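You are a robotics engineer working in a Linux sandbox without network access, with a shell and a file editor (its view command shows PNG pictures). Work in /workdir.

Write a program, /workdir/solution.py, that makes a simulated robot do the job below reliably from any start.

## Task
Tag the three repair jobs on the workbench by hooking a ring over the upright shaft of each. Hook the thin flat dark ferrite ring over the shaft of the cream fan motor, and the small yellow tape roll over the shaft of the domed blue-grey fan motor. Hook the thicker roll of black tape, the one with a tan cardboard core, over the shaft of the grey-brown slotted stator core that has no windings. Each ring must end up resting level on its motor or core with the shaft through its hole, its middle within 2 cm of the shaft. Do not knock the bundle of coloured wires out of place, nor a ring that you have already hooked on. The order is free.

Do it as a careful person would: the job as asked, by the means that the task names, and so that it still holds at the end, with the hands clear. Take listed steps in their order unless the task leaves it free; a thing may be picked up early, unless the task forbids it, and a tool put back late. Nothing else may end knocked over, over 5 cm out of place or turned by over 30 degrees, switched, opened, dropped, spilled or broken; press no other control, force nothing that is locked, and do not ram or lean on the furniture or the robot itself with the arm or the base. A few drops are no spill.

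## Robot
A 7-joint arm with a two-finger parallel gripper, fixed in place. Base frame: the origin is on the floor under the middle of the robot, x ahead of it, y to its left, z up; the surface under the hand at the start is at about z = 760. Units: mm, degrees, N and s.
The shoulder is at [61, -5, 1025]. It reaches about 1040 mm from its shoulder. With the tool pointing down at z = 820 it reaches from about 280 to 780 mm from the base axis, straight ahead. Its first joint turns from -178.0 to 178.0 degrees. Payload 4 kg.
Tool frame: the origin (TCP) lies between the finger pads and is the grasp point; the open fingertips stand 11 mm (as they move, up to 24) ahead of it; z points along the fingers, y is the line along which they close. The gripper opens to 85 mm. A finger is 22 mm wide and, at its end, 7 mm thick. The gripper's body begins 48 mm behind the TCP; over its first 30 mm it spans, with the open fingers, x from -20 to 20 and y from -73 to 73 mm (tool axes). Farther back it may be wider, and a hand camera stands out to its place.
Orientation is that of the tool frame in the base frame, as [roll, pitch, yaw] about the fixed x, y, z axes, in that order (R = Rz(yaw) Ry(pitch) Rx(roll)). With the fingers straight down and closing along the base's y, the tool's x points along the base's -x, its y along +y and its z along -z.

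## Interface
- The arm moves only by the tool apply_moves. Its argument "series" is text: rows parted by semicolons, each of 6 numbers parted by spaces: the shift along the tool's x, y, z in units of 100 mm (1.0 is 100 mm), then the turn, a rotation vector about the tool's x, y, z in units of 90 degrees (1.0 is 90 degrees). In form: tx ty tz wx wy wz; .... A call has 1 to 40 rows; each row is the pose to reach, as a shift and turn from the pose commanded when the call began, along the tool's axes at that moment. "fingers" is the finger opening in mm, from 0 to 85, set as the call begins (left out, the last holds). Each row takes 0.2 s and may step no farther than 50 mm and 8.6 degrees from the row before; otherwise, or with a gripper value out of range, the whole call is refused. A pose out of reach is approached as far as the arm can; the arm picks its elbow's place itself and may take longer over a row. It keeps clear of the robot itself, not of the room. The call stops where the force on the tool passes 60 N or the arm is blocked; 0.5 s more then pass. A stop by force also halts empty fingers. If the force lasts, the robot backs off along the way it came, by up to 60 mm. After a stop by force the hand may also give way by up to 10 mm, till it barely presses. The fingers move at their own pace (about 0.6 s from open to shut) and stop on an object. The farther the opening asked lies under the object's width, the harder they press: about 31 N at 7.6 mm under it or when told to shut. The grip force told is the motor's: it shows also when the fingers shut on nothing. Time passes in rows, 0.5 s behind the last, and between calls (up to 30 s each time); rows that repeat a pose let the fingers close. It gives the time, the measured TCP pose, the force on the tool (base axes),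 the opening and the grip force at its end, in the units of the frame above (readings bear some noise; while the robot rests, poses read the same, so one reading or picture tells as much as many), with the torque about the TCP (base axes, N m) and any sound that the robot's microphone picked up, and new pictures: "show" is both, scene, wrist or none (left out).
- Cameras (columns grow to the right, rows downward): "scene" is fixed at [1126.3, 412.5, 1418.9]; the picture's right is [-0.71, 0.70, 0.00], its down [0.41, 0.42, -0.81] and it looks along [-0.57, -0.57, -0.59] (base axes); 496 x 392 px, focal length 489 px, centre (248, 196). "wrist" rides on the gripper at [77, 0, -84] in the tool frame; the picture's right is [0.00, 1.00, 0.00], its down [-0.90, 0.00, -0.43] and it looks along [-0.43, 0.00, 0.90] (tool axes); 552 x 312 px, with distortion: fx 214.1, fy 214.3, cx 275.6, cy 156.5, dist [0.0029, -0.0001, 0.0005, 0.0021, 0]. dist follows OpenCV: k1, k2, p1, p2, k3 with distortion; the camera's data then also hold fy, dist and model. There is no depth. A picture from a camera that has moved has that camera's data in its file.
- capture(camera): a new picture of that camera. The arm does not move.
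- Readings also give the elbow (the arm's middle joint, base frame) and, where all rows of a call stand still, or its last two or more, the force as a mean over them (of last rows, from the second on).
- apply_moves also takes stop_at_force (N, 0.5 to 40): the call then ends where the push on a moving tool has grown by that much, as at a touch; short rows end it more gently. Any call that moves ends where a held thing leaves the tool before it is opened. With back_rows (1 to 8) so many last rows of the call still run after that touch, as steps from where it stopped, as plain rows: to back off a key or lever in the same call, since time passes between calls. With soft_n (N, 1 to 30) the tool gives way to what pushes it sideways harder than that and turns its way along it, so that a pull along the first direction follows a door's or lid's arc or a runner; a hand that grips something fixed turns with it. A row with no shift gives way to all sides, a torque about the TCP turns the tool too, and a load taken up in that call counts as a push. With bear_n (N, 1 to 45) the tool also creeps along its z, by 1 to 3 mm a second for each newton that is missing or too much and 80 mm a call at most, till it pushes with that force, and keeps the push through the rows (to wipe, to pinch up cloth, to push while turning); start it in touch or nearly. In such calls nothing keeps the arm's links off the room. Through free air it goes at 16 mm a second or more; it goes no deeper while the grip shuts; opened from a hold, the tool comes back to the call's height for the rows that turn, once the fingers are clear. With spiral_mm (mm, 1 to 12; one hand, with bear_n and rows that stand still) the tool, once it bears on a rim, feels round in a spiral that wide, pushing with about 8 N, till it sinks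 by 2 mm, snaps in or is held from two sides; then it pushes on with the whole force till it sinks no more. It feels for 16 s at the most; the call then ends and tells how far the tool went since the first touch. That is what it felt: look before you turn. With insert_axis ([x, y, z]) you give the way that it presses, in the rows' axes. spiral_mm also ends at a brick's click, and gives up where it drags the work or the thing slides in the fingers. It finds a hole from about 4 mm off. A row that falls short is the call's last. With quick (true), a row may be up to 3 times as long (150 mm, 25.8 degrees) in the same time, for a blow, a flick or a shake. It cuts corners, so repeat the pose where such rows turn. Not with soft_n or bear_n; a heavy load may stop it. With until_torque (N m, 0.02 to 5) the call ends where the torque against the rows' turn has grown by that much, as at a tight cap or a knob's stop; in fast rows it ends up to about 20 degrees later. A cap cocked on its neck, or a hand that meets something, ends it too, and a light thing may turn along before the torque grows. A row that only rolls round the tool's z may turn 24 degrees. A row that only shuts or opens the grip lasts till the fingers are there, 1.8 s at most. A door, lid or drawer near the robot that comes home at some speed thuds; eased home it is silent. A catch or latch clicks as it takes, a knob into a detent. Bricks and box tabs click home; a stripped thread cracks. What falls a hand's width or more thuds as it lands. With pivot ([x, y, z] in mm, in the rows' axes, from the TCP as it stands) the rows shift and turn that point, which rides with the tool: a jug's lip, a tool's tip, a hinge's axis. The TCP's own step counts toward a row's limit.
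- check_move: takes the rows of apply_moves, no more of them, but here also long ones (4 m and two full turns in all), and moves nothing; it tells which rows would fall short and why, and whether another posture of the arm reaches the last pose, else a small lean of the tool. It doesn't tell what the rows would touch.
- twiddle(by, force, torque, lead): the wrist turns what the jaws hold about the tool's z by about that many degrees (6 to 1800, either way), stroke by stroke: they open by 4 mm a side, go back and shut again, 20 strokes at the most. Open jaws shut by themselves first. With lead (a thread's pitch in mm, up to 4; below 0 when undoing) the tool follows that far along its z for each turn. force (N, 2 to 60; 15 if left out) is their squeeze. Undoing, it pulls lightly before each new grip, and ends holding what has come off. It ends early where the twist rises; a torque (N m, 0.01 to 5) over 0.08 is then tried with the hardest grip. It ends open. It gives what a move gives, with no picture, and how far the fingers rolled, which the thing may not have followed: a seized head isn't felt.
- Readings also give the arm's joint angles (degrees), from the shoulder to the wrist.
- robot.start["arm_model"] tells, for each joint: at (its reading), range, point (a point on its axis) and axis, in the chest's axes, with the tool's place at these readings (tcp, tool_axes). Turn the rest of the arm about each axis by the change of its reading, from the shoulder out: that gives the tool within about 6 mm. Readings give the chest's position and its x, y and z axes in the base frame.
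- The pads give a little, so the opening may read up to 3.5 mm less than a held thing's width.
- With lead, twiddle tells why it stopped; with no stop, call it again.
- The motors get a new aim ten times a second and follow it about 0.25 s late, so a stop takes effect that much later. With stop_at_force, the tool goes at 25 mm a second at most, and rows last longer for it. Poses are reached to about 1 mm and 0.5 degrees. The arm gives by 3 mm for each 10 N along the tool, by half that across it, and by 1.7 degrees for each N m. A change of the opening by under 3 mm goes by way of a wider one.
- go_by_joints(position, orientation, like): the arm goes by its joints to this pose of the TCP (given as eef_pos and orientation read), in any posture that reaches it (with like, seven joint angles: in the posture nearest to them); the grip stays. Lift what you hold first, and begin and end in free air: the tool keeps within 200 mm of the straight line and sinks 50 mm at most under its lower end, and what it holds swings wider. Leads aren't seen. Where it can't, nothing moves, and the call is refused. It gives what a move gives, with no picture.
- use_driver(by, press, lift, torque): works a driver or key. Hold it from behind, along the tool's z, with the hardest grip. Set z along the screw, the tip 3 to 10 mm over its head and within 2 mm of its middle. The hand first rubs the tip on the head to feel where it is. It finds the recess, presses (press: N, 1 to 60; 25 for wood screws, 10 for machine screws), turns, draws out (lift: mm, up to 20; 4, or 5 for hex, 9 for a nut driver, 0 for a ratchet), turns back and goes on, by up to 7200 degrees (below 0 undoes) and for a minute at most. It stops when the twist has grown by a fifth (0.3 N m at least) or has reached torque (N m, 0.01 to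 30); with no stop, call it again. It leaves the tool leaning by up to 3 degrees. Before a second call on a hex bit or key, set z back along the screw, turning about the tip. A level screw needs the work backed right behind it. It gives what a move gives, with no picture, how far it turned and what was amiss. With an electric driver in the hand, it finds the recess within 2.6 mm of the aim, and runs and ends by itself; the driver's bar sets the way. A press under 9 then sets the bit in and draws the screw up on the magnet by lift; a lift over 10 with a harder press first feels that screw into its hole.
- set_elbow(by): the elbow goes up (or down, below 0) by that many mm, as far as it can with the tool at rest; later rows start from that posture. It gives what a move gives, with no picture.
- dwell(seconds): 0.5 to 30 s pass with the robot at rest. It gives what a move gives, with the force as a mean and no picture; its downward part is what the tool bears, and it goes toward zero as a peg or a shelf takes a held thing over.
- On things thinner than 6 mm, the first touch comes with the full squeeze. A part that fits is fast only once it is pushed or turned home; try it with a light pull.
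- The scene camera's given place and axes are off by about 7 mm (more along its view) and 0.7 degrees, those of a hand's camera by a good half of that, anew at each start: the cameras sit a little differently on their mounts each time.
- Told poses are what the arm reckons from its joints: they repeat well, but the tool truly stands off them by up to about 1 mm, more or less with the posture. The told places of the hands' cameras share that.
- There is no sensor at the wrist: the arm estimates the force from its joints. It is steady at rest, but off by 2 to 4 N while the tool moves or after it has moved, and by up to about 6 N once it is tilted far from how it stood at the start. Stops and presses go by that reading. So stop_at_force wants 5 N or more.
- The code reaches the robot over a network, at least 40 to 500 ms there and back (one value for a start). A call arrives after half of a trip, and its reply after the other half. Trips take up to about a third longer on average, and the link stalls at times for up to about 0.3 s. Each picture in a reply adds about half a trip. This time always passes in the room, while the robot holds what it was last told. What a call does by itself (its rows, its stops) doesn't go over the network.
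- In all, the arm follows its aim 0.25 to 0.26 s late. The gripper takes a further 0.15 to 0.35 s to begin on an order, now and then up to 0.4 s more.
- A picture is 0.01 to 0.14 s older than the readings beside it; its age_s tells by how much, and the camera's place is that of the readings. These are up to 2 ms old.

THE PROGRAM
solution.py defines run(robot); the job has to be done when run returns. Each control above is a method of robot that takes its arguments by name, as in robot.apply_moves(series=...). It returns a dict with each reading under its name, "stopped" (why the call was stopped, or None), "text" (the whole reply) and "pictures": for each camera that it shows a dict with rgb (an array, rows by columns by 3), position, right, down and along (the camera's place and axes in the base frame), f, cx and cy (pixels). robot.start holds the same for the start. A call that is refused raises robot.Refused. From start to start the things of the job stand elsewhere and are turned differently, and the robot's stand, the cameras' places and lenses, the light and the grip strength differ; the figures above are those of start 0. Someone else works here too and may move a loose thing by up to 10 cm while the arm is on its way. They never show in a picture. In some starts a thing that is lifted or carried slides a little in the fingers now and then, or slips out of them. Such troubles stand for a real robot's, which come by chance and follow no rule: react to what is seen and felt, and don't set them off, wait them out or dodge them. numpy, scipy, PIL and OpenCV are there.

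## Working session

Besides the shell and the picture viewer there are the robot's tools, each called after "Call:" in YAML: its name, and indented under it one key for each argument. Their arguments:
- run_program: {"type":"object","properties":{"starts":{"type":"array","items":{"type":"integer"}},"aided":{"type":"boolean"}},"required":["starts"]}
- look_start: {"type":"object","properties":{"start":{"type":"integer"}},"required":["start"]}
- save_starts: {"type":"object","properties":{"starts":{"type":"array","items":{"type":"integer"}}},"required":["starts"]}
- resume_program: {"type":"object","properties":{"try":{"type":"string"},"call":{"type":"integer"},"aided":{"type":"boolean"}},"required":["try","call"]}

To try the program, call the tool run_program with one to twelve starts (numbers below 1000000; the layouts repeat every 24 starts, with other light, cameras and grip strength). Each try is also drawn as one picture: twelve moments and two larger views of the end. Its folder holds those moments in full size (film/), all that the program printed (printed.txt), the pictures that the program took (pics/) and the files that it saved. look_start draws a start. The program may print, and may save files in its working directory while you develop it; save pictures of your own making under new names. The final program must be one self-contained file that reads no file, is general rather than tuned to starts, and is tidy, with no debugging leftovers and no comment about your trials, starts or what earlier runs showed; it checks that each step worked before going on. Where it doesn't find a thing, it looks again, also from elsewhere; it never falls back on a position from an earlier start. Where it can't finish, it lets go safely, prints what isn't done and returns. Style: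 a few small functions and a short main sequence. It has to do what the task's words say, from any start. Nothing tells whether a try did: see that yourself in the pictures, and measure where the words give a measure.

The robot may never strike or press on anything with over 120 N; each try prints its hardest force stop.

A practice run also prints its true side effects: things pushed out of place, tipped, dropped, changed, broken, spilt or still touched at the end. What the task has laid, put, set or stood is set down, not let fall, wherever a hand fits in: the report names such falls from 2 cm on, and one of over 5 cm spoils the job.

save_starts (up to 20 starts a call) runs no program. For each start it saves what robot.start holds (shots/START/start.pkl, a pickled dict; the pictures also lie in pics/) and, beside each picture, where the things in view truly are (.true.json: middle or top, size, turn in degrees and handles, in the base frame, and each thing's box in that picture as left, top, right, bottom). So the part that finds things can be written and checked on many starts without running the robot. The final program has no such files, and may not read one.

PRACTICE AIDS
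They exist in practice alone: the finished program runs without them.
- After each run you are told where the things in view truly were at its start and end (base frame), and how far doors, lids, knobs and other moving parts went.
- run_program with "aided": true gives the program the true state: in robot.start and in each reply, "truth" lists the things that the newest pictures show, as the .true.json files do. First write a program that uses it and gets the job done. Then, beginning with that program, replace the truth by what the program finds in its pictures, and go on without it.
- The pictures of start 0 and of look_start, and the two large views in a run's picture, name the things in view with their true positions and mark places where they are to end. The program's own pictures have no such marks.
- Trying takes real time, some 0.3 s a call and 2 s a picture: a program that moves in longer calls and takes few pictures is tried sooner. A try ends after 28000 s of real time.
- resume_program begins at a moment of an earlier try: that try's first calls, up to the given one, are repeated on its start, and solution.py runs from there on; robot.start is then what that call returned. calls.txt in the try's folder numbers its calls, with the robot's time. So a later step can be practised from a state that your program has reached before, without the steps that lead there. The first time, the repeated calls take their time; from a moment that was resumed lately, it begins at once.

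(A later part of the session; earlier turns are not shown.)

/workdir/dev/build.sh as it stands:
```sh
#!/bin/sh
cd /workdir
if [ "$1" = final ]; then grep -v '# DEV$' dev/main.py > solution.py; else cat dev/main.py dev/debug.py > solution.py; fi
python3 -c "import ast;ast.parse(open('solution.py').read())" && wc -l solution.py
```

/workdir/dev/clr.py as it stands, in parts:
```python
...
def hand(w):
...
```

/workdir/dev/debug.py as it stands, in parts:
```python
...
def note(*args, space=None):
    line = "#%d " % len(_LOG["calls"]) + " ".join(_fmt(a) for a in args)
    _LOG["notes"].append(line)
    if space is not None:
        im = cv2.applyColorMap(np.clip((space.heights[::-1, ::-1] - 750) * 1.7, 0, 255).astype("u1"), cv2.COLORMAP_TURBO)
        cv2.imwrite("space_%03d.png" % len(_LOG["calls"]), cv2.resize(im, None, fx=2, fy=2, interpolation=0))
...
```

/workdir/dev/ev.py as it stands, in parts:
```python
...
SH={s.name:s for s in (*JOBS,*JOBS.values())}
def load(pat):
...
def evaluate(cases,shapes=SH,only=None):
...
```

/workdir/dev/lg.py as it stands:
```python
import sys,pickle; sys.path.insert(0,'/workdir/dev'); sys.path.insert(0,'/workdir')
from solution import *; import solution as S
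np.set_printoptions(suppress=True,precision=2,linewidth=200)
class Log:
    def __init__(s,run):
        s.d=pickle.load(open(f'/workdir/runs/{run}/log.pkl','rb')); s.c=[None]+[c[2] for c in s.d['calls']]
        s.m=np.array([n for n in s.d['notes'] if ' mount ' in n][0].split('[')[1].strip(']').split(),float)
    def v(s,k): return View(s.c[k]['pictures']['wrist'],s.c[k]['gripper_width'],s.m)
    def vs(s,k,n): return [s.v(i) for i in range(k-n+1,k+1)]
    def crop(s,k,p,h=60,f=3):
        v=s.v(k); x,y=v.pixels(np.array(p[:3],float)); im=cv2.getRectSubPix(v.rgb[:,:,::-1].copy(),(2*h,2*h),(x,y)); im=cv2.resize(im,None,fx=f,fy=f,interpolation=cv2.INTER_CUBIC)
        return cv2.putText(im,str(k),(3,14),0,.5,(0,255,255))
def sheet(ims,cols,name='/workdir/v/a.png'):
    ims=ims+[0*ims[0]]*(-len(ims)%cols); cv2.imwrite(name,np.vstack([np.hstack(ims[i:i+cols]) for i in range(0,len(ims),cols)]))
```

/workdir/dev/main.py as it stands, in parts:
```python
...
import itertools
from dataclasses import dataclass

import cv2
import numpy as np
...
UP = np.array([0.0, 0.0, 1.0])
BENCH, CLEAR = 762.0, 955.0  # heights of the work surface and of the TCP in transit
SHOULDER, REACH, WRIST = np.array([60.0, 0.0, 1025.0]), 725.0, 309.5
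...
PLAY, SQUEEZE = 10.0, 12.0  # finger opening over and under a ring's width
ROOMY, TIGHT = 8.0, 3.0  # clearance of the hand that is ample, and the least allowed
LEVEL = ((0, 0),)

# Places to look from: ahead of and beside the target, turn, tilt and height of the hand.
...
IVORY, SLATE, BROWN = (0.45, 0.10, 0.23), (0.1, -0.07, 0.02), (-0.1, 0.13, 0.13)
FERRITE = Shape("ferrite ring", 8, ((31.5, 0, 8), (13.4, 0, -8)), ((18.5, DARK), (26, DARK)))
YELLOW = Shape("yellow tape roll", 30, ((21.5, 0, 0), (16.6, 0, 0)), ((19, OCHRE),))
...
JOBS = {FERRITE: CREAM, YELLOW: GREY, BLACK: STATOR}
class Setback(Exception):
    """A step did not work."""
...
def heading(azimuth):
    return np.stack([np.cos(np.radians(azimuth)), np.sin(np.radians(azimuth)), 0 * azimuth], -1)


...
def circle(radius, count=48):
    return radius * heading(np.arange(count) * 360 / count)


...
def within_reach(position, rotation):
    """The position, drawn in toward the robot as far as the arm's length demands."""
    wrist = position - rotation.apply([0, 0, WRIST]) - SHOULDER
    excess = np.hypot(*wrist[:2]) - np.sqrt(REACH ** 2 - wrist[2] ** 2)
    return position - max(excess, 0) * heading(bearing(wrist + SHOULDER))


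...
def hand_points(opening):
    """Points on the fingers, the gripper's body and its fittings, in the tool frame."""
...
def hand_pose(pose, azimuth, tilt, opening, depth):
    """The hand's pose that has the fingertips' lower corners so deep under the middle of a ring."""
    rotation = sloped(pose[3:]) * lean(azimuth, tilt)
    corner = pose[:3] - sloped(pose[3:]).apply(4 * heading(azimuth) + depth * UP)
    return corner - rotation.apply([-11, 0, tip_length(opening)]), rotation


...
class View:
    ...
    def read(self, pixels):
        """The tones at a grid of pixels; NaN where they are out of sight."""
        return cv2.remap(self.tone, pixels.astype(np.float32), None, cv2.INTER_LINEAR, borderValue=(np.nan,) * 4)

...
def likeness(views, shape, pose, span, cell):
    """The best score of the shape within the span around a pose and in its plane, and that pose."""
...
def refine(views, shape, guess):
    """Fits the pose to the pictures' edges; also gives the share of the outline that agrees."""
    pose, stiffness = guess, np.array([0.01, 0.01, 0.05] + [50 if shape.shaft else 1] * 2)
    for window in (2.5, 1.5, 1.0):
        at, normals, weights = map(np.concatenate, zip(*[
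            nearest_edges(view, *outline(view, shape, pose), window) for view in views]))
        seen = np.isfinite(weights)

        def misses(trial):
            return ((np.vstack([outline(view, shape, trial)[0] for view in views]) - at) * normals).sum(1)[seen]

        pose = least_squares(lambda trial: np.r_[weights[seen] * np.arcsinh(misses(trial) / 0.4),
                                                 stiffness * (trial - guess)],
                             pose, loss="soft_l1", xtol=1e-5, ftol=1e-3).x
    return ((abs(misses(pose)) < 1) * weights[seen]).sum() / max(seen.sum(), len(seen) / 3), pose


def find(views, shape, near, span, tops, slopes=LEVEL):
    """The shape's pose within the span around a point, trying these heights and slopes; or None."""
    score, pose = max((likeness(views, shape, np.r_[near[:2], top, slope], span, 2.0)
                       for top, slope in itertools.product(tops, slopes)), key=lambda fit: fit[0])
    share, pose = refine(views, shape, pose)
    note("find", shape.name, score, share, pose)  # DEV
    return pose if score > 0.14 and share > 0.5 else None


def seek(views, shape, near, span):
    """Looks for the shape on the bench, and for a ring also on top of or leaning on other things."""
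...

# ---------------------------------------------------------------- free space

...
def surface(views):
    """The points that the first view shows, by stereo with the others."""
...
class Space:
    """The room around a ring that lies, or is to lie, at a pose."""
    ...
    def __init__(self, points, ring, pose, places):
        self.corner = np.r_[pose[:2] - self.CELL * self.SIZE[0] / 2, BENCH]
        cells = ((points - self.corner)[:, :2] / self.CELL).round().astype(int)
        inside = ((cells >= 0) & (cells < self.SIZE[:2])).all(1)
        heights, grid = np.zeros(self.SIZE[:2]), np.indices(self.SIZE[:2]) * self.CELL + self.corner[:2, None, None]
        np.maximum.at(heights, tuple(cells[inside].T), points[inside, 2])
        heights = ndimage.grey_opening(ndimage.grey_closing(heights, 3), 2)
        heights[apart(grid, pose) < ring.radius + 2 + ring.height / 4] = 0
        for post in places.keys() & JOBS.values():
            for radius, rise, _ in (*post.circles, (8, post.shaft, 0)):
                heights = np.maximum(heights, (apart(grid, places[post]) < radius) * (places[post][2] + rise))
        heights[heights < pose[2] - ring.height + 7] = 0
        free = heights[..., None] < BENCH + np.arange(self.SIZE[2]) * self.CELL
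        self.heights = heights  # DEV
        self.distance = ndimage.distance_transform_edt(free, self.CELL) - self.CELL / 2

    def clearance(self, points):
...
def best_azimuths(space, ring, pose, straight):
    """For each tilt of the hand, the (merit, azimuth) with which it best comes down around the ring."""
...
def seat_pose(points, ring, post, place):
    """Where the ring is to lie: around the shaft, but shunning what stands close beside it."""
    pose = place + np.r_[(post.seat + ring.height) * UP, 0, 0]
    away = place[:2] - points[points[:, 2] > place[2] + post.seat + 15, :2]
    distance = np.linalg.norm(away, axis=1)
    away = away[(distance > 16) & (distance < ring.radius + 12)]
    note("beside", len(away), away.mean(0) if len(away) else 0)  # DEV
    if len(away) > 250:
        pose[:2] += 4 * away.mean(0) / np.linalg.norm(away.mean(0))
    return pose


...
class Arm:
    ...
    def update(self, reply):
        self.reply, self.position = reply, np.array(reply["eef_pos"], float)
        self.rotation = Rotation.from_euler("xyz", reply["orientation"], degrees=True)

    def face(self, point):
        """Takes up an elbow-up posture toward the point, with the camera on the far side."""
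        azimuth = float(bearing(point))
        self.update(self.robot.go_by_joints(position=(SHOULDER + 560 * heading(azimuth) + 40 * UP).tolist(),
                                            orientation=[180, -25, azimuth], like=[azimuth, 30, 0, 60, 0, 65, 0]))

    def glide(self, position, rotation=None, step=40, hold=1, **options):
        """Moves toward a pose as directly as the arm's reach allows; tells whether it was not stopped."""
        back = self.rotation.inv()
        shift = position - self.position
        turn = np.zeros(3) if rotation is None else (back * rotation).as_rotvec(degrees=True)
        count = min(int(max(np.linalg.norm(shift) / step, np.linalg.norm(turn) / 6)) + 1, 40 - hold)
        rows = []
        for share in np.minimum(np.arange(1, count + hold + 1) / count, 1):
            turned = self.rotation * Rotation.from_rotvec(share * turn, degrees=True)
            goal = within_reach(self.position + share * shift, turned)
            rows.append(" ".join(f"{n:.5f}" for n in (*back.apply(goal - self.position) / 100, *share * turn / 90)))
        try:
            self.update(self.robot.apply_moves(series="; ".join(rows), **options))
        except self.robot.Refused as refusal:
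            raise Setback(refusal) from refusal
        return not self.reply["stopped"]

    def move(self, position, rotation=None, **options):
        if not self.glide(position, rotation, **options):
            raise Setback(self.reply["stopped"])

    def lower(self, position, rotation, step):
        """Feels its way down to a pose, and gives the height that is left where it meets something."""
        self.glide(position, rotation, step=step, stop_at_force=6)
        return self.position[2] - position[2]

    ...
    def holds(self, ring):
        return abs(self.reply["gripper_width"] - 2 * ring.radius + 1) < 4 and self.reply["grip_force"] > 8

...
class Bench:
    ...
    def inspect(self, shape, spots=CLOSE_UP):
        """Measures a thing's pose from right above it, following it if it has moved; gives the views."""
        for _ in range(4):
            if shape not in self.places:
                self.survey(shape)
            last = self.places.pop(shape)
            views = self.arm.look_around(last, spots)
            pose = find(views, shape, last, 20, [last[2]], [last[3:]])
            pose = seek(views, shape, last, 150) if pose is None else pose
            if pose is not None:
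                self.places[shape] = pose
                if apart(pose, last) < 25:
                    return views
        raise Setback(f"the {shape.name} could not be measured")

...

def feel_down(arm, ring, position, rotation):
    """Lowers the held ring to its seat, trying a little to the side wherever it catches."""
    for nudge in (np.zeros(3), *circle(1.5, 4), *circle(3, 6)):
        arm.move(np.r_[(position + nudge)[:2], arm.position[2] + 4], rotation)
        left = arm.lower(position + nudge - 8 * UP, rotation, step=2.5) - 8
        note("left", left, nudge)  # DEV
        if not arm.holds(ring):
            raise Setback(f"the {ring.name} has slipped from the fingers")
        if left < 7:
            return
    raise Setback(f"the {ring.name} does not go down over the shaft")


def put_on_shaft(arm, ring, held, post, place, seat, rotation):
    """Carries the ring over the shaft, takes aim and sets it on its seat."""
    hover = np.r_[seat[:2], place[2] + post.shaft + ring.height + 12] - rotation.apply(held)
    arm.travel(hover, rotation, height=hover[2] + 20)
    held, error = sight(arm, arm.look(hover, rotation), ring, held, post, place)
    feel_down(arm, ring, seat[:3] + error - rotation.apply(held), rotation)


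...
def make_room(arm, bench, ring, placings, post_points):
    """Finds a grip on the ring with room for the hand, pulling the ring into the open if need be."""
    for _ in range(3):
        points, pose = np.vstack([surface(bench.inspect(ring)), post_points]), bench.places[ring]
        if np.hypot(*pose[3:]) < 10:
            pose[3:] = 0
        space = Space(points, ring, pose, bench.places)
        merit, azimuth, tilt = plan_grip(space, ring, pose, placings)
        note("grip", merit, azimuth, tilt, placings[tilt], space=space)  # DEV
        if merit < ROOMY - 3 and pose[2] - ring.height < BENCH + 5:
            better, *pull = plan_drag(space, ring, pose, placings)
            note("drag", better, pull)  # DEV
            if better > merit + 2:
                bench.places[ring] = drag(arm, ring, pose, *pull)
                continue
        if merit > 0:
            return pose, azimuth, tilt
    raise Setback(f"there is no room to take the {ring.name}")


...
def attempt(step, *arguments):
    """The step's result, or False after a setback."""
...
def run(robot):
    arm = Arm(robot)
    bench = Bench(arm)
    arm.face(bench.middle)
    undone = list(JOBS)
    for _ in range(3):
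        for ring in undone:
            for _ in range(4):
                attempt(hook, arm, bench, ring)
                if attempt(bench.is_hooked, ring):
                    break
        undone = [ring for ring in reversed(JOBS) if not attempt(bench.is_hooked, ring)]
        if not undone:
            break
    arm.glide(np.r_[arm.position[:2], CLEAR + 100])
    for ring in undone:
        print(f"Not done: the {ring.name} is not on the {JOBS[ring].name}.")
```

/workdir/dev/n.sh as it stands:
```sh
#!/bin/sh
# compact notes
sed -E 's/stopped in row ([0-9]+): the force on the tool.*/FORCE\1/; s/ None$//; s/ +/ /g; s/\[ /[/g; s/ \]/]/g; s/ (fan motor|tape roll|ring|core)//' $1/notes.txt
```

```bash
cd /workdir; sed -i 's/\[50 if shape.shaft else 1\] \* 2/[50 if shape.shaft else len(views)] * 2/; s/((31.5, 0, 8), (13.4, 0, -8))/((31.5, 0, 6.5), (13.3, 0, -6.5))/' dev/main.py; sh dev/build.sh; grep -h "Setback" runs/009*/printed.txt; grep -H "find ferrite" runs/009_start[15]/notes.txt | cut -c1-120;  cat > dev/t12.py <<'E'
from ev import *
C=load('011')
evaluate(C,SH,['ferrite ring','black tape roll'])
E
cd dev; python3 t12.py
```

```text
742 solution.py
Setback: the fingers missed the black tape roll
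Setback: the fingers missed the black tape roll
runs/009_start1/notes.txt:#8 find ferrite ring 0.59 0.93 [ 756.16 -109.86  770.66   -0.62    0.29]
runs/009_start1/notes.txt:#18 find ferrite ring 0.57 0.98 [ 756.49 -109.2   771.22   -1.91    4.64]
runs/009_start1/notes.txt:#20 find ferrite ring 0.63 0.92 [ 755.79 -109.53  771.36   -2.41   -0.98]
runs/009_start1/notes.txt:#28 find ferrite ring 0.42 0.82 [ 779.56 -396.18  915.8     0.38   -2.68]
runs/009_start1/notes.txt:#34 find ferrite ring 0.66 0.88 [ 779.36 -396.49  870.63   -1.4    -1.54]
runs/009_start1/notes.txt:#115 find ferrite ring 0.64 0.91 [ 778.83 -396.91  871.12   -0.28   -2.68]
runs/009_start5/notes.txt:#8 find ferrite ring 0.59 0.93 [753.57 288.88 769.76  -0.13   0.77]
runs/009_start5/notes.txt:#18 find ferrite ring 0.61 0.96 [754.11 288.46 772.11  -1.28   5.43]
runs/009_start5/notes.txt:#20 find ferrite ring 0.56 0.93 [754.1  289.06 772.3    1.84  -0.32]
runs/009_start5/notes.txt:#28 find ferrite ring 0.46 0.74 [776.89   1.16 913.35   1.77   5.06]
runs/009_start5/notes.txt:#34 find ferrite ring 0.61 0.83 [776.71   2.06 870.81  -0.49  -1.  ]
runs/009_start5/notes.txt:#92 find ferrite ring 0.63 0.83 [776.57   2.13 871.38  -0.37  -1.94]
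black tape roll      held  1 n= 8 share min 0.93 mean 0.95 | z 921.5 sd 2.3 | slope mean 0.6 max 1.0 | dxy 0.1
black tape roll      seat  2 n=16 share min 0.90 mean 0.93 | z 866.4 sd 0.6 | slope mean 0.1 max 0.3 | dxy 0.2
black tape roll      table 1 n= 9 share min 0.95 mean 0.97 | z 781.6 sd 0.6 | slope mean 0.2 max 0.4 | dxy 0.1
black tape roll      table 5 n=10 share min 0.98 mean 0.99 | z 781.4 sd 0.8 | slope mean 0.1 max 0.2 | dxy 0.1
black tape roll      table 7 n= 8 share min 0.94 mean 0.98 | z 781.6 sd 0.5 | slope mean 0.1 max 0.1 | dxy 0.6
ferrite ring         held  1 n= 8 share min 0.89 mean 0.94 | z 913.7 sd 1.5 | slope mean 0.9 max 2.0 | dxy 1.4
ferrite ring         seat  2 n=16 share min 0.69 mean 0.78 | z 871.0 sd 0.6 | slope mean 0.6 max 3.9 | dxy 0.2
ferrite ring         table 1 n=12 share min 0.78 mean 0.93 | z 771.6 sd 0.8 | slope mean 1.4 max 3.4 | dxy 0.6
ferrite ring         table 5 n=12 share min 0.83 mean 0.90 | z 770.5 sd 0.8 | slope mean 0.2 max 0.5 | dxy 0.9
ferrite ring         table 7 n= 8 share min 0.83 mean 0.90 | z 769.8 sd 0.7 | slope mean 0.1 max 0.1 | dxy 0.3
```

```bash
cd /workdir; grep -H "find ferrite" runs/008_start0/notes.txt | cut -c1-120; cat runs/008_start0/printed.txt; grep -E "mount" runs/008_start0/notes.txt
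```

```text
runs/008_start0/notes.txt:#8 find ferrite ring 0.57 0.93 [806.    40.24 771.22  -0.07   0.72]
runs/008_start0/notes.txt:#11 find ferrite ring 0.01 0.35 [ 830.53 -237.31  867.03   -4.61    1.5 ]
runs/008_start0/notes.txt:#21 find ferrite ring 0.54 0.94 [805.88  40.45 772.33  -2.44   4.53]
runs/008_start0/notes.txt:#23 find ferrite ring 0.59 0.96 [805.62  40.   772.47  -1.58  -1.37]
runs/008_start0/notes.txt:#30 find ferrite ring 0.42 0.89 [ 828.94 -247.64  914.12    2.33    1.55]
runs/008_start0/notes.txt:#39 find ferrite ring 0.02 0.45 [ 830.15 -244.4   876.28   -9.95    6.22]
runs/008_start0/notes.txt:#49 find ferrite ring 0.53 0.94 [807.05  41.26 772.08  -2.26   3.44]
runs/008_start0/notes.txt:#51 find ferrite ring 0.59 0.95 [806.87  40.98 773.04  -2.06  -1.28]
runs/008_start0/notes.txt:#58 find ferrite ring 0.43 0.8 [ 829.07 -246.9   915.86    1.32    0.75]
runs/008_start0/notes.txt:#67 find ferrite ring 0.01 0.51 [ 830.61 -244.06  876.7   -12.19    8.78]
runs/008_start0/notes.txt:#77 find ferrite ring 0.52 0.94 [808.1   40.15 772.52  -0.2    4.68]
runs/008_start0/notes.txt:#79 find ferrite ring 0.59 0.92 [807.64  40.25 772.37  -2.03  -1.13]
runs/008_start0/notes.txt:#86 find ferrite ring 0.44 0.81 [ 828.16 -246.74  915.51    0.41   -0.69]
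runs/008_start0/notes.txt:#95 find ferrite ring 0.02 0.36 [ 828.22 -237.14  867.67   -3.8    -4.08]
runs/008_start0/notes.txt:#105 find ferrite ring 0.53 0.95 [808.4   39.91 772.24  -1.57   4.43]
runs/008_start0/notes.txt:#107 find ferrite ring 0.6 0.94 [808.14  40.01 772.35  -2.62  -1.1 ]
runs/008_start0/notes.txt:#114 find ferrite ring 0.41 0.82 [ 829.36 -246.93  915.58    1.49    2.42]
runs/008_start0/notes.txt:#123 find ferrite ring 0.01 0.36 [ 829.36 -236.13  869.31  -13.32   -1.84]
runs/008_start0/notes.txt:#133 find ferrite ring 0.54 0.95 [809.34  40.43 772.17  -1.5    4.9 ]
runs/008_start0/notes.txt:#135 find ferrite ring 0.59 0.95 [808.81  40.26 771.6   -1.05  -1.03]
runs/008_start0/notes.txt:#142 find ferrite ring 0.41 0.84 [ 829.18 -247.5   913.56    2.52    2.74]
runs/008_start0/notes.txt:#149 find ferrite ring 0.66 0.9 [ 828.64 -246.99  871.52   -1.03   -0.22]
runs/008_start0/notes.txt:#240 find ferrite ring 0.66 0.87 [ 828.74 -247.21  871.78   -0.32   -0.03]
runs/008_start0/notes.txt:#289 find ferrite ring 0.66 0.9 [ 828.62 -247.22  871.56    0.29    0.41]
ferrite ring: the cream fan motor has moved
ferrite ring: the cream fan motor has moved
ferrite ring: the cream fan motor has moved
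ferrite ring: the cream fan motor has moved
black tape roll: the stator core could not be measured
#8 mount [ 1.19  1.8   4.22 -0.31  0.2   0.14]
```

```bash
cd /workdir; grep -H "find ferrite" runs/00[89]_start23/notes.txt runs/009_start14/notes.txt | cut -c1-120; cat runs/008_start23/printed.txt
```

```text
runs/008_start23/notes.txt:#8 find ferrite ring 0.52 0.85 [754.37 340.94 770.     0.19   1.41]
runs/008_start23/notes.txt:#11 find ferrite ring 0.02 0.3 [781.98  62.87 866.06  -7.33   6.42]
runs/008_start23/notes.txt:#21 find ferrite ring 0.58 0.84 [755.05 340.75 770.31  -1.28   4.79]
runs/008_start23/notes.txt:#23 find ferrite ring 0.01 0.24 [760.7  330.38 781.43   1.32   0.22]
runs/008_start23/notes.txt:#27 find ferrite ring 0.02 0.35 [781.66  57.1  871.35  -5.05   3.68]
runs/008_start23/notes.txt:#37 find ferrite ring 0.58 0.88 [755.19 340.57 770.82  -1.15   5.93]
runs/008_start23/notes.txt:#39 find ferrite ring 0.01 0.19 [765.89 327.73 768.66  -1.02  -2.5 ]
runs/008_start23/notes.txt:#43 find ferrite ring 0.02 0.31 [781.9   61.89 865.68  -3.65   7.74]
runs/008_start23/notes.txt:#53 find ferrite ring 0.57 0.85 [755.14 340.73 771.08  -1.68   6.23]
runs/008_start23/notes.txt:#55 find ferrite ring 0.6 0.87 [755.22 341.13 771.96   1.41  -0.29]
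runs/008_start23/notes.txt:#65 find ferrite ring 0.02 0.28 [774.8   62.7  864.97   0.84   3.38]
runs/008_start23/notes.txt:#75 find ferrite ring 0.08 0.25 [750.19 188.57 934.8    0.46  -2.9 ]
runs/008_start23/notes.txt:#75 find ferrite ring 0.35 0.81 [632.76 147.75 784.67 -31.93   9.64]
runs/008_start23/notes.txt:#80 find ferrite ring 0.35 0.86 [633.01 147.75 783.08 -30.74   9.85]
runs/008_start23/notes.txt:#82 find ferrite ring 0.42 0.84 [631.66 145.89 783.   -24.95  12.41]
runs/008_start23/notes.txt:#88 find ferrite ring 0.02 0.29 [775.81  62.3  865.29   3.02   8.4 ]
runs/008_start23/notes.txt:#98 find ferrite ring 0.35 0.85 [633.8  146.35 782.72 -30.87   9.63]
runs/008_start23/notes.txt:#100 find ferrite ring 0.46 0.81 [631.73 144.65 783.35 -25.72  12.31]
runs/008_start23/notes.txt:#107 find ferrite ring 0.5 0.64 [777.87  53.78 915.41  -1.3    4.13]
runs/008_start23/notes.txt:#114 find ferrite ring 0.67 0.83 [778.28  53.54 869.92  -1.36   0.25]
runs/008_start23/notes.txt:#393 find ferrite ring 0.67 0.78 [778.12  53.42 870.06  -0.91   0.3 ]
runs/009_start23/notes.txt:#8 find ferrite ring 0.52 0.84 [754.57 340.87 770.22   0.01   1.56]
runs/009_start23/notes.txt:#18 find ferrite ring 0.58 0.88 [754.84 340.86 770.76  -0.64   4.4 ]
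runs/009_start23/notes.txt:#20 find ferrite ring 0.6 0.94 [754.23 340.48 772.05  -0.09  -5.23]
runs/009_start23/notes.txt:#31 find ferrite ring 0.61 0.91 [715.05 341.5  769.57  -2.21   5.82]
runs/009_start23/notes.txt:#33 find ferrite ring 0.64 0.88 [714.45 341.66 770.52   1.19   0.52]
runs/009_start23/notes.txt:#41 find ferrite ring 0.51 0.66 [777.43  53.82 914.36  -0.78   3.55]
runs/009_start23/notes.txt:#47 find ferrite ring 0.63 0.82 [778.12  53.51 869.5    0.88  -1.57]
runs/009_start23/notes.txt:#128 find ferrite ring 0.63 0.83 [778.26  53.31 869.95   1.37  -0.27]
runs/009_start14/notes.txt:#8 find ferrite ring 0.57 0.92 [ 290.19 -755.57  770.58    0.47    0.17]
runs/009_start14/notes.txt:#18 find ferrite ring 0.6 0.97 [ 290.54 -755.9   771.71    4.25    0.99]
runs/009_start14/notes.txt:#20 find ferrite ring 0.55 0.98 [ 290.58 -755.18  772.09   -3.43    0.72]
runs/009_start14/notes.txt:#31 find ferrite ring 0.64 0.99 [ 291.2  -715.56  771.58    4.68    0.83]
runs/009_start14/notes.txt:#33 find ferrite ring 0.62 0.92 [ 291.2  -714.69  771.36    0.5    -1.48]
runs/009_start14/notes.txt:#41 find ferrite ring 0.46 0.92 [   3.14 -778.31  910.36   -1.4    -2.88]
runs/009_start14/notes.txt:#47 find ferrite ring 0.63 0.85 [   3.11 -778.59  870.86   -2.46   -0.22]
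runs/009_start14/notes.txt:#105 find ferrite ring 0.63 0.84 [   3.11 -778.56  870.75   -2.48    1.  ]
ferrite ring: the ferrite ring has moved
ferrite ring: the ferrite ring has moved
ferrite ring: stopped in row 9: the held thing left the tool; the commanded pose is now the measured one
ferrite ring: the fingers met something over the ferrite ring
black tape roll: the stator core could not be measured
black tape roll: the stator core could not be measured
black tape roll: the stator core could not be measured
black tape roll: the stator core could not be measured
black tape roll: the stator core could not be measured
black tape roll: the stator core could not be measured
black tape roll: the stator core could not be measured
black tape roll: the stator core could not be measured
black tape roll: the stator core could not be measured
black tape roll: the stator core could not be measured
black tape roll: the stator core could not be measured
black tape roll: the stator core could not be measured
Not done: the black tape roll is not on the stator core.
```

```bash
cd /workdir/dev; cat > t13.py <<'E'
from lg import *
S.note=lambda *a,**k:print('   ',*a)
L=Log('008_start23')
for k,n in ((75,5),(80,5),(98,5)):
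    V=L.vs(k,n); p=seek(V,FERRITE,np.array([640,150,770.]),150); print(k,p)
    print(find(V,FERRITE,p,20,[p[2]],[p[3:]]))
for k in (82,100): print(find([L.v(k)],FERRITE,p,10,[p[2]],[p[3:]]))
E
time python3 t13.py
```

```text
    find ferrite ring 0.34750704554388934 0.5142252604166667 [631.73 146.27 788.18  -0.25   0.32]
75 [631.73 146.27 788.18  -0.25   0.32]
    find ferrite ring 0.35824194748676375 0.5152884801228841 [632.03 146.24 788.7   -0.41   0.58]
[632.03 146.24 788.7   -0.41   0.58]
    find ferrite ring 0.29376579420256665 0.4681301752726237 [597.95 202.35 787.27   0.31   0.24]
    find ferrite ring 0.3253231958604404 0.851025644938151 [632.58 147.41 784.35 -30.21   8.31]
80 [632.58 147.41 784.35 -30.21   8.31]
    find ferrite ring 0.3473070826313041 0.8459806442260742 [632.61 147.43 784.48 -30.36   8.52]
[632.61 147.43 784.48 -30.36   8.52]
    find ferrite ring 0.29374881640641537 0.4807923634847005 [597.94 202.33 786.77   0.35   0.19]
    find ferrite ring 0.3265476852645545 0.8684868494669596 [633.38 145.98 784.02 -30.34   8.46]
98 [633.38 145.98 784.02 -30.34   8.46]
    find ferrite ring 0.34790855675877463 0.870640754699707 [633.42 146.01 784.08 -30.48   8.67]
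[633.42 146.01 784.08 -30.48   8.67]
    find ferrite ring 0.4144917151255761 0.8357659701643319 [631.84 145.9  783.36 -26.73  11.43]
[631.84 145.9  783.36 -26.73  11.43]
    find ferrite ring 0.457957454320146 0.820962112941099 [631.94 144.66 783.82 -27.51  10.54]
[631.94 144.66 783.82 -27.51  10.54]
real	0m13.316s
user	0m12.939s
sys	0m0.539s
```

```bash
cd /workdir; python3 - <<'E'
s=open('dev/main.py').read()
old=s[s.index("def find("):s.index("# ---------------------------------------------------------------- free space")]
new='''def find(views, shape, near, span, tops, slopes=LEVEL, least=0.5):
    """The shape's pose within the span around a point, trying these heights and slopes; or None."""
    guesses = [max((likeness(views, shape, np.r_[near[:2], top, slope], span, 2.0) for top in tops), key=merit_of)
               for slope in slopes]
    fits = [refine(views, shape, guess) for score, guess in guesses if score > 0.14]
    share, pose = max(fits, key=merit_of, default=(0, None))
    note("find", shape.name, max(guesses, key=merit_of)[0], share, pose)  # DEV
    return pose if share > least else None


def seek(views, shape, near, span):
    """Looks for the shape on the bench, and for a ring also on top of or leaning on other things."""
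    top = BENCH + shape.height
    if shape.shaft:
        return find(views, shape, near, span, [top])
    pose = find(views, shape, near, span, [top, top + 9], least=0.7)
    return find(views, shape, near, span, np.arange(top, 915, 9), ASLANT, least=0.6) if pose is None else pose


'''
s=s.replace(old,new)
s=s.replace("LEVEL = ((0, 0),)\n","LEVEL = ((0, 0),)  # slopes to try for a ring\nASLANT = ((0, 0), (24, 0), (12, 21), (-12, 21), (-24, 0), (-12, -21), (12, -21))\n")
s=s.replace("from dataclasses import dataclass\n","from dataclasses import dataclass\nfrom operator import itemgetter\n")
s=s.replace("key=merit_of","key=itemgetter(0)")
s=s.replace("pose = find(views, shape, last, 20, [last[2]], [last[3:]])","pose = find(views, shape, last, 20, [last[2]], [last[3:]], least=0.7)")
old=s[s.index("def feel_down("):s.index("def put_on_shaft")]
new='''def feel_down(arm, ring, position, rotation):
    """Lowers the held ring to its seat, trying a little to the side wherever it catches."""
    for nudge in (np.zeros(3), *circle(2.5, 6), np.zeros(3), *circle(4.5, 8), np.zeros(3)):
        arm.move(np.r_[(position + nudge)[:2], arm.position[2] + 4], rotation)
        left = arm.lower(position + nudge - 8 * UP, rotation, step=2.5) - 8
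        note("left", left, nudge)  # DEV
        if not arm.holds(ring):
            raise Setback(f"the {ring.name} has slipped from the fingers")
        if left < 11:
            return
    raise Setback(f"the {ring.name} does not go down over the shaft")


'''
s=s.replace(old,new)
s=s.replace("pose[:2] += 4 * away","pose[:2] += 3.5 * away")
open('dev/main.py','w').write(s)
E
sh dev/build.sh; cd dev; python3 t13.py; cat > t14.py <<'E'
from lg import *
S.note=lambda *a,**k:None
for run,ks in (('011_start14',(18,31)),('011_start6',(18,))):
  L=Log(run); V=L.vs(8,7); c=np.array(L.c[18]['eef_pos'])
  places={sh:seek(V,sh,c,400) for sh in JOBS.values()}
  for k in ks:
    W=L.vs(k,5); pose=seek(W,FERRITE,np.array(L.c[k]['eef_pos']),100); pose[3:]=0
    sp=Space(surface(W),FERRITE,pose,places); hand=hand_points(73)
    print(run,k,pose)
    for t,(m,az) in best_azimuths(sp,FERRITE,pose,15).items():
        p,R=hand_pose(pose,az,t,63,7); path=np.array([within_reach(p+r*UP,R) for r in (0,20,50,100)])
        P=(R.apply(hand)+path[:,None]).reshape(-1,3); d=ndimage.map_coordinates(sp.distance,((P-sp.corner)/2).T,order=1,mode='nearest'); i=d.argmin()
        print('  tilt',t,'merit %.1f az %.0f'%(m,az),'room %.1f'%d[i],'stage',i//len(hand),'tool',hand[i%len(hand)],'rel',P[i]-np.r_[pose[:2],0])
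E
python3 t14.py
```

```text
745 solution.py
    find ferrite ring 0.34750704554388934 0.5142252604166667 [631.73 146.27 788.18  -0.25   0.32]
    find ferrite ring 0.4505521895368337 0.8107200622558594 [632.92 147.38 785.62 -30.21   8.68]
75 [632.92 147.38 785.62 -30.21   8.68]
    find ferrite ring 0.5013499695890357 0.8192845662434896 [632.92 147.41 785.54 -30.41   8.91]
[632.92 147.41 785.54 -30.41   8.91]
    find ferrite ring 0.29376579420256665 0.4681301752726237 [597.95 202.35 787.27   0.31   0.24]
    find ferrite ring 0.3253231958604404 0.851025644938151 [632.58 147.41 784.35 -30.21   8.31]
80 [632.58 147.41 784.35 -30.21   8.31]
    find ferrite ring 0.3473070826313041 0.8459806442260742 [632.61 147.43 784.48 -30.36   8.52]
[632.61 147.43 784.48 -30.36   8.52]
    find ferrite ring 0.29374881640641537 0.4807923634847005 [597.94 202.33 786.77   0.35   0.19]
    find ferrite ring 0.3265476852645545 0.8756699244181315 [633.58 145.94 784.19 -29.95  10.11]
98 [633.58 145.94 784.19 -29.95  10.11]
    find ferrite ring 0.34962787988275296 0.8711083730061849 [633.54 145.96 784.34 -30.15   9.92]
[633.54 145.96 784.34 -30.15   9.92]
    find ferrite ring 0.41093513988755337 0.8576212915880926 [631.88 145.92 783.34 -26.92  11.73]
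[631.88 145.92 783.34 -26.92  11.73]
    find ferrite ring 0.4520940520342218 0.8272058722678195 [632.06 144.7  783.71 -27.95  11.23]
[632.06 144.7  783.71 -27.95  11.23]
011_start14 18 [ 290.24 -755.48  771.72    0.      0.  ]
  tilt 10 merit -inf az 27 room 9.2 stage 0 tool [-55.  18. -72.] rel [-66.12  31.16 846.24]
  tilt 15 merit -1.1 az -73 room -1.0 stage 0 tool [-11.    43.5    8.59] rel [-43.53  -6.39 774.34]
  tilt 20 merit -1.4 az -73 room -1.0 stage 0 tool [-11.    43.5   15.59] rel [-43.07  -7.89 767.5 ]
  tilt 25 merit -1.6 az -73 room -1.0 stage 0 tool [-11.    52.33   4.09] rel [-53.01  -5.59 777.82]
  tilt 30 merit -1.9 az -73 room -1.0 stage 0 tool [-11.    43.5   10.59] rel [-43.94  -5.05 771.61]
  tilt 35 merit -2.1 az -73 room -1.0 stage 0 tool [-11.    43.5   15.59] rel [-43.27  -7.24 767.14]
  tilt 40 merit -2.4 az -73 room -1.0 stage 0 tool [-11.    43.5   10.59] rel [-44.27  -3.97 770.81]
011_start14 31 [ 302.2  -726.61  771.19    0.      0.  ]
  tilt 10 merit -1.4 az -72 room -1.0 stage 0 tool [-11.    54.17  -0.41] rel [-53.69 -10.21 782.85]
  tilt 15 merit 4.2 az -22 room 4.2 stage 0 tool [-19.    67.59 -41.16] rel [-50.12 -52.87 819.77]
  tilt 20 merit -0.0 az -17 room 0.7 stage 0 tool [-55.  18. -72.] rel [-78.28   4.5  834.21]
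  tilt 25 merit -1.6 az -72 room -1.0 stage 0 tool [ -6.33  67.5  -31.41] rel [-70.64  -1.54 811.43]
  tilt 30 merit -1.9 az -72 room -1.0 stage 0 tool [-19.    67.64 -46.03] rel [-77.83  19.6  816.1 ]
  tilt 35 merit -2.1 az -72 room -1.0 stage 0 tool [11.   56.   -4.91] rel [-52.95 -18.25 796.01]
  tilt 40 merit -2.4 az -72 room -1.0 stage 0 tool [ -6.33  67.64 -46.03] rel [-77.42  18.39 816.64]
011_start6 18 [804.59  40.47 769.24   0.     0.  ]
  tilt 10 merit -1.4 az 3 room -1.0 stage 0 tool [11.   50.5   8.59] rel [ 18.66 -49.56 775.85]
  tilt 15 merit 3.4 az -62 room 3.7 stage 0 tool [-11.   -56.    -4.91] rel [ 44.65  35.27 784.89]
  tilt 20 merit 3.2 az -62 room 3.7 stage 0 tool [-11.   -56.    -4.91] rel [ 43.73  36.99 784.27]
  tilt 25 merit 3.9 az -72 room 4.6 stage 0 tool [-11.   -56.    -4.91] rel [ 48.9   30.63 783.49]
  tilt 30 merit 1.6 az -72 room 2.8 stage 0 tool [-11.   -56.    -4.91] rel [ 48.34  32.35 782.54]
  tilt 35 merit -0.6 az -72 room 1.1 stage 0 tool [-11.   -56.    -4.91] rel [ 47.8   33.99 781.44]
  tilt 40 merit -2.3 az -67 room -0.4 stage 0 tool [-11.   -57.83  -9.41] rel [ 44.57  42.9  783.65]
```

```bash
cd /workdir; python3 - <<'E'
s=open('dev/main.py').read()
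s=s.replace("""        self.distance = ndimage.distance_transform_edt(free, self.CELL) - self.CELL / 2
""","""        outside, inside = (ndimage.distance_transform_edt(cells, self.CELL) for cells in (free, ~free))
        self.distance = np.where(free, outside - self.CELL / 2, self.CELL / 2 - inside)
""")
s=s.replace("""        if merit > 0:
            return pose, azimuth, tilt""","""        if merit > -TIGHT:
            return pose, azimuth, tilt""")
s=s.replace("ROOMY, TIGHT = 8.0, 3.0  # clearance of the hand that is ample, and the least allowed","ROOMY, DOUBT = 8.0, 3.0  # clearance of the hand that is ample, and how well clearances are known")
s=s.replace("TIGHT","DOUBT")
s=s.replace("""        self.update(self.robot.go_by_joints(position=(SHOULDER + 560 * heading(azimuth) + 40 * UP).tolist(),
                                            orientation=[180, -25, azimuth], like=[azimuth, 30, 0, 60, 0, 65, 0]))
""","""        self.order(self.robot.go_by_joints, position=(SHOULDER + 560 * heading(azimuth) + 40 * UP).tolist(),
                   orientation=[180, -25, azimuth], like=[azimuth, 30, 0, 60, 0, 65, 0])
""")
s=s.replace("""        try:
            self.update(self.robot.apply_moves(series="; ".join(rows), **options))
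        except self.robot.Refused as refusal:
            raise Setback(refusal) from refusal
""","""        self.order(self.robot.apply_moves, series="; ".join(rows), **options)
""")
s=s.replace("""    def face(self, point):""","""    def order(self, control, **arguments):
        try:
            self.update(control(**arguments))
        except self.robot.Refused as refusal:
            raise Setback(refusal) from refusal

    def face(self, point):""")
s=s.replace("    arm.face(bench.middle)\n","    attempt(arm.face, bench.middle)\n")
s=s.replace("    arm.glide(np.r_[arm.position[:2], CLEAR + 100])\n","    attempt(arm.rise, CLEAR + 100)\n")
open('dev/main.py','w').write(s)
E
sh dev/build.sh; cd dev; python3 t14.py; cat > s.sh <<'E'
#!/bin/sh
# one-line summaries of runs
for r in /workdir/runs/$1*; do echo "== ${r##*start}: $(sh /workdir/dev/n.sh $r | grep -E 'left|grip|drag|cpu' | sed -E 's/ \[0\. 0\. 0\.\]//; s/^#[0-9]+ //; s/(grip [^[]*)\[.*/\1/' | cut -c1-60 | tr '\n' ';')"; done
E
```

```text
749 solution.py
011_start14 18 [ 290.24 -755.48  771.72    0.      0.  ]
  tilt 10 merit -inf az 27 room 9.2 stage 0 tool [-55.  18. -72.] rel [-66.12  31.16 846.24]
  tilt 15 merit -18.6 az -48 room -16.7 stage 0 tool [-19.    63.5  -22.41] rel [-62.15 -25.84 802.21]
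  tilt 20 merit -4.4 az -28 room -3.4 stage 0 tool [-19.    67.55 -36.29] rel [-58.48 -45.38 813.5 ]
  tilt 25 merit -7.8 az -128 room -6.1 stage 0 tool [11.   52.33  4.09] rel [-47.27  24.51 787.12]
  tilt 30 merit -3.8 az -133 room -2.2 stage 0 tool [11.   50.5   8.59] rel [-43.78  27.11 784.34]
  tilt 35 merit -6.4 az -133 room -4.3 stage 0 tool [-19.   -50.   -22.41] rel [ 59.78  -9.26 793.68]
  tilt 40 merit -10.1 az -133 room -7.5 stage 0 tool [-19.   -50.   -22.41] rel [ 61.42  -7.5  790.95]
011_start14 31 [ 302.2  -726.61  771.19    0.      0.  ]
  tilt 10 merit -11.5 az -87 room -10.1 stage 0 tool [  6.33  63.5  -22.41] rel [-63.03  -9.75 807.52]
  tilt 15 merit 4.2 az -22 room 4.2 stage 0 tool [-19.    67.59 -41.16] rel [-50.12 -52.87 819.77]
  tilt 20 merit -0.0 az -17 room 0.7 stage 0 tool [-55.  18. -72.] rel [-78.28   4.5  834.21]
  tilt 25 merit -4.1 az -17 room -2.8 stage 0 tool [-55.  18. -72.] rel [-83.86   6.17 827.64]
  tilt 30 merit -8.2 az -87 room -6.6 stage 0 tool [ 11.    61.5  -18.41] rel [-61.59  -0.27 807.18]
  tilt 35 merit -8.9 az -87 room -7.1 stage 0 tool [ -55.  -18. -104.] rel [ 11.36 111.21 839.32]
  tilt 40 merit -9.8 az -82 room -7.7 stage 0 tool [  6.33  65.5  -26.91] rel [-67.72  10.11 810.14]
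011_start6 18 [804.59  40.47 769.24   0.     0.  ]
  tilt 10 merit -3.4 az 58 room -2.3 stage 0 tool [-3.67 43.5  15.59] rel [ 38.37 -20.68 766.41]
  tilt 15 merit 3.4 az -62 room 3.7 stage 0 tool [-11.   -56.    -4.91] rel [ 44.65  35.27 784.89]
  tilt 20 merit 3.2 az -62 room 3.7 stage 0 tool [-11.   -56.    -4.91] rel [ 43.73  36.99 784.27]
  tilt 25 merit 3.9 az -72 room 4.6 stage 0 tool [-11.   -56.    -4.91] rel [ 48.9   30.63 783.49]
  tilt 30 merit 1.6 az -72 room 2.8 stage 0 tool [-11.   -56.    -4.91] rel [ 48.34  32.35 782.54]
  tilt 35 merit -0.6 az -72 room 1.1 stage 0 tool [-11.   -56.    -4.91] rel [ 47.8   33.99 781.44]
  tilt 40 merit -2.5 az -67 room -0.5 stage 0 tool [-11.   -57.83  -9.41] rel [ 44.57  42.9  783.65]
```

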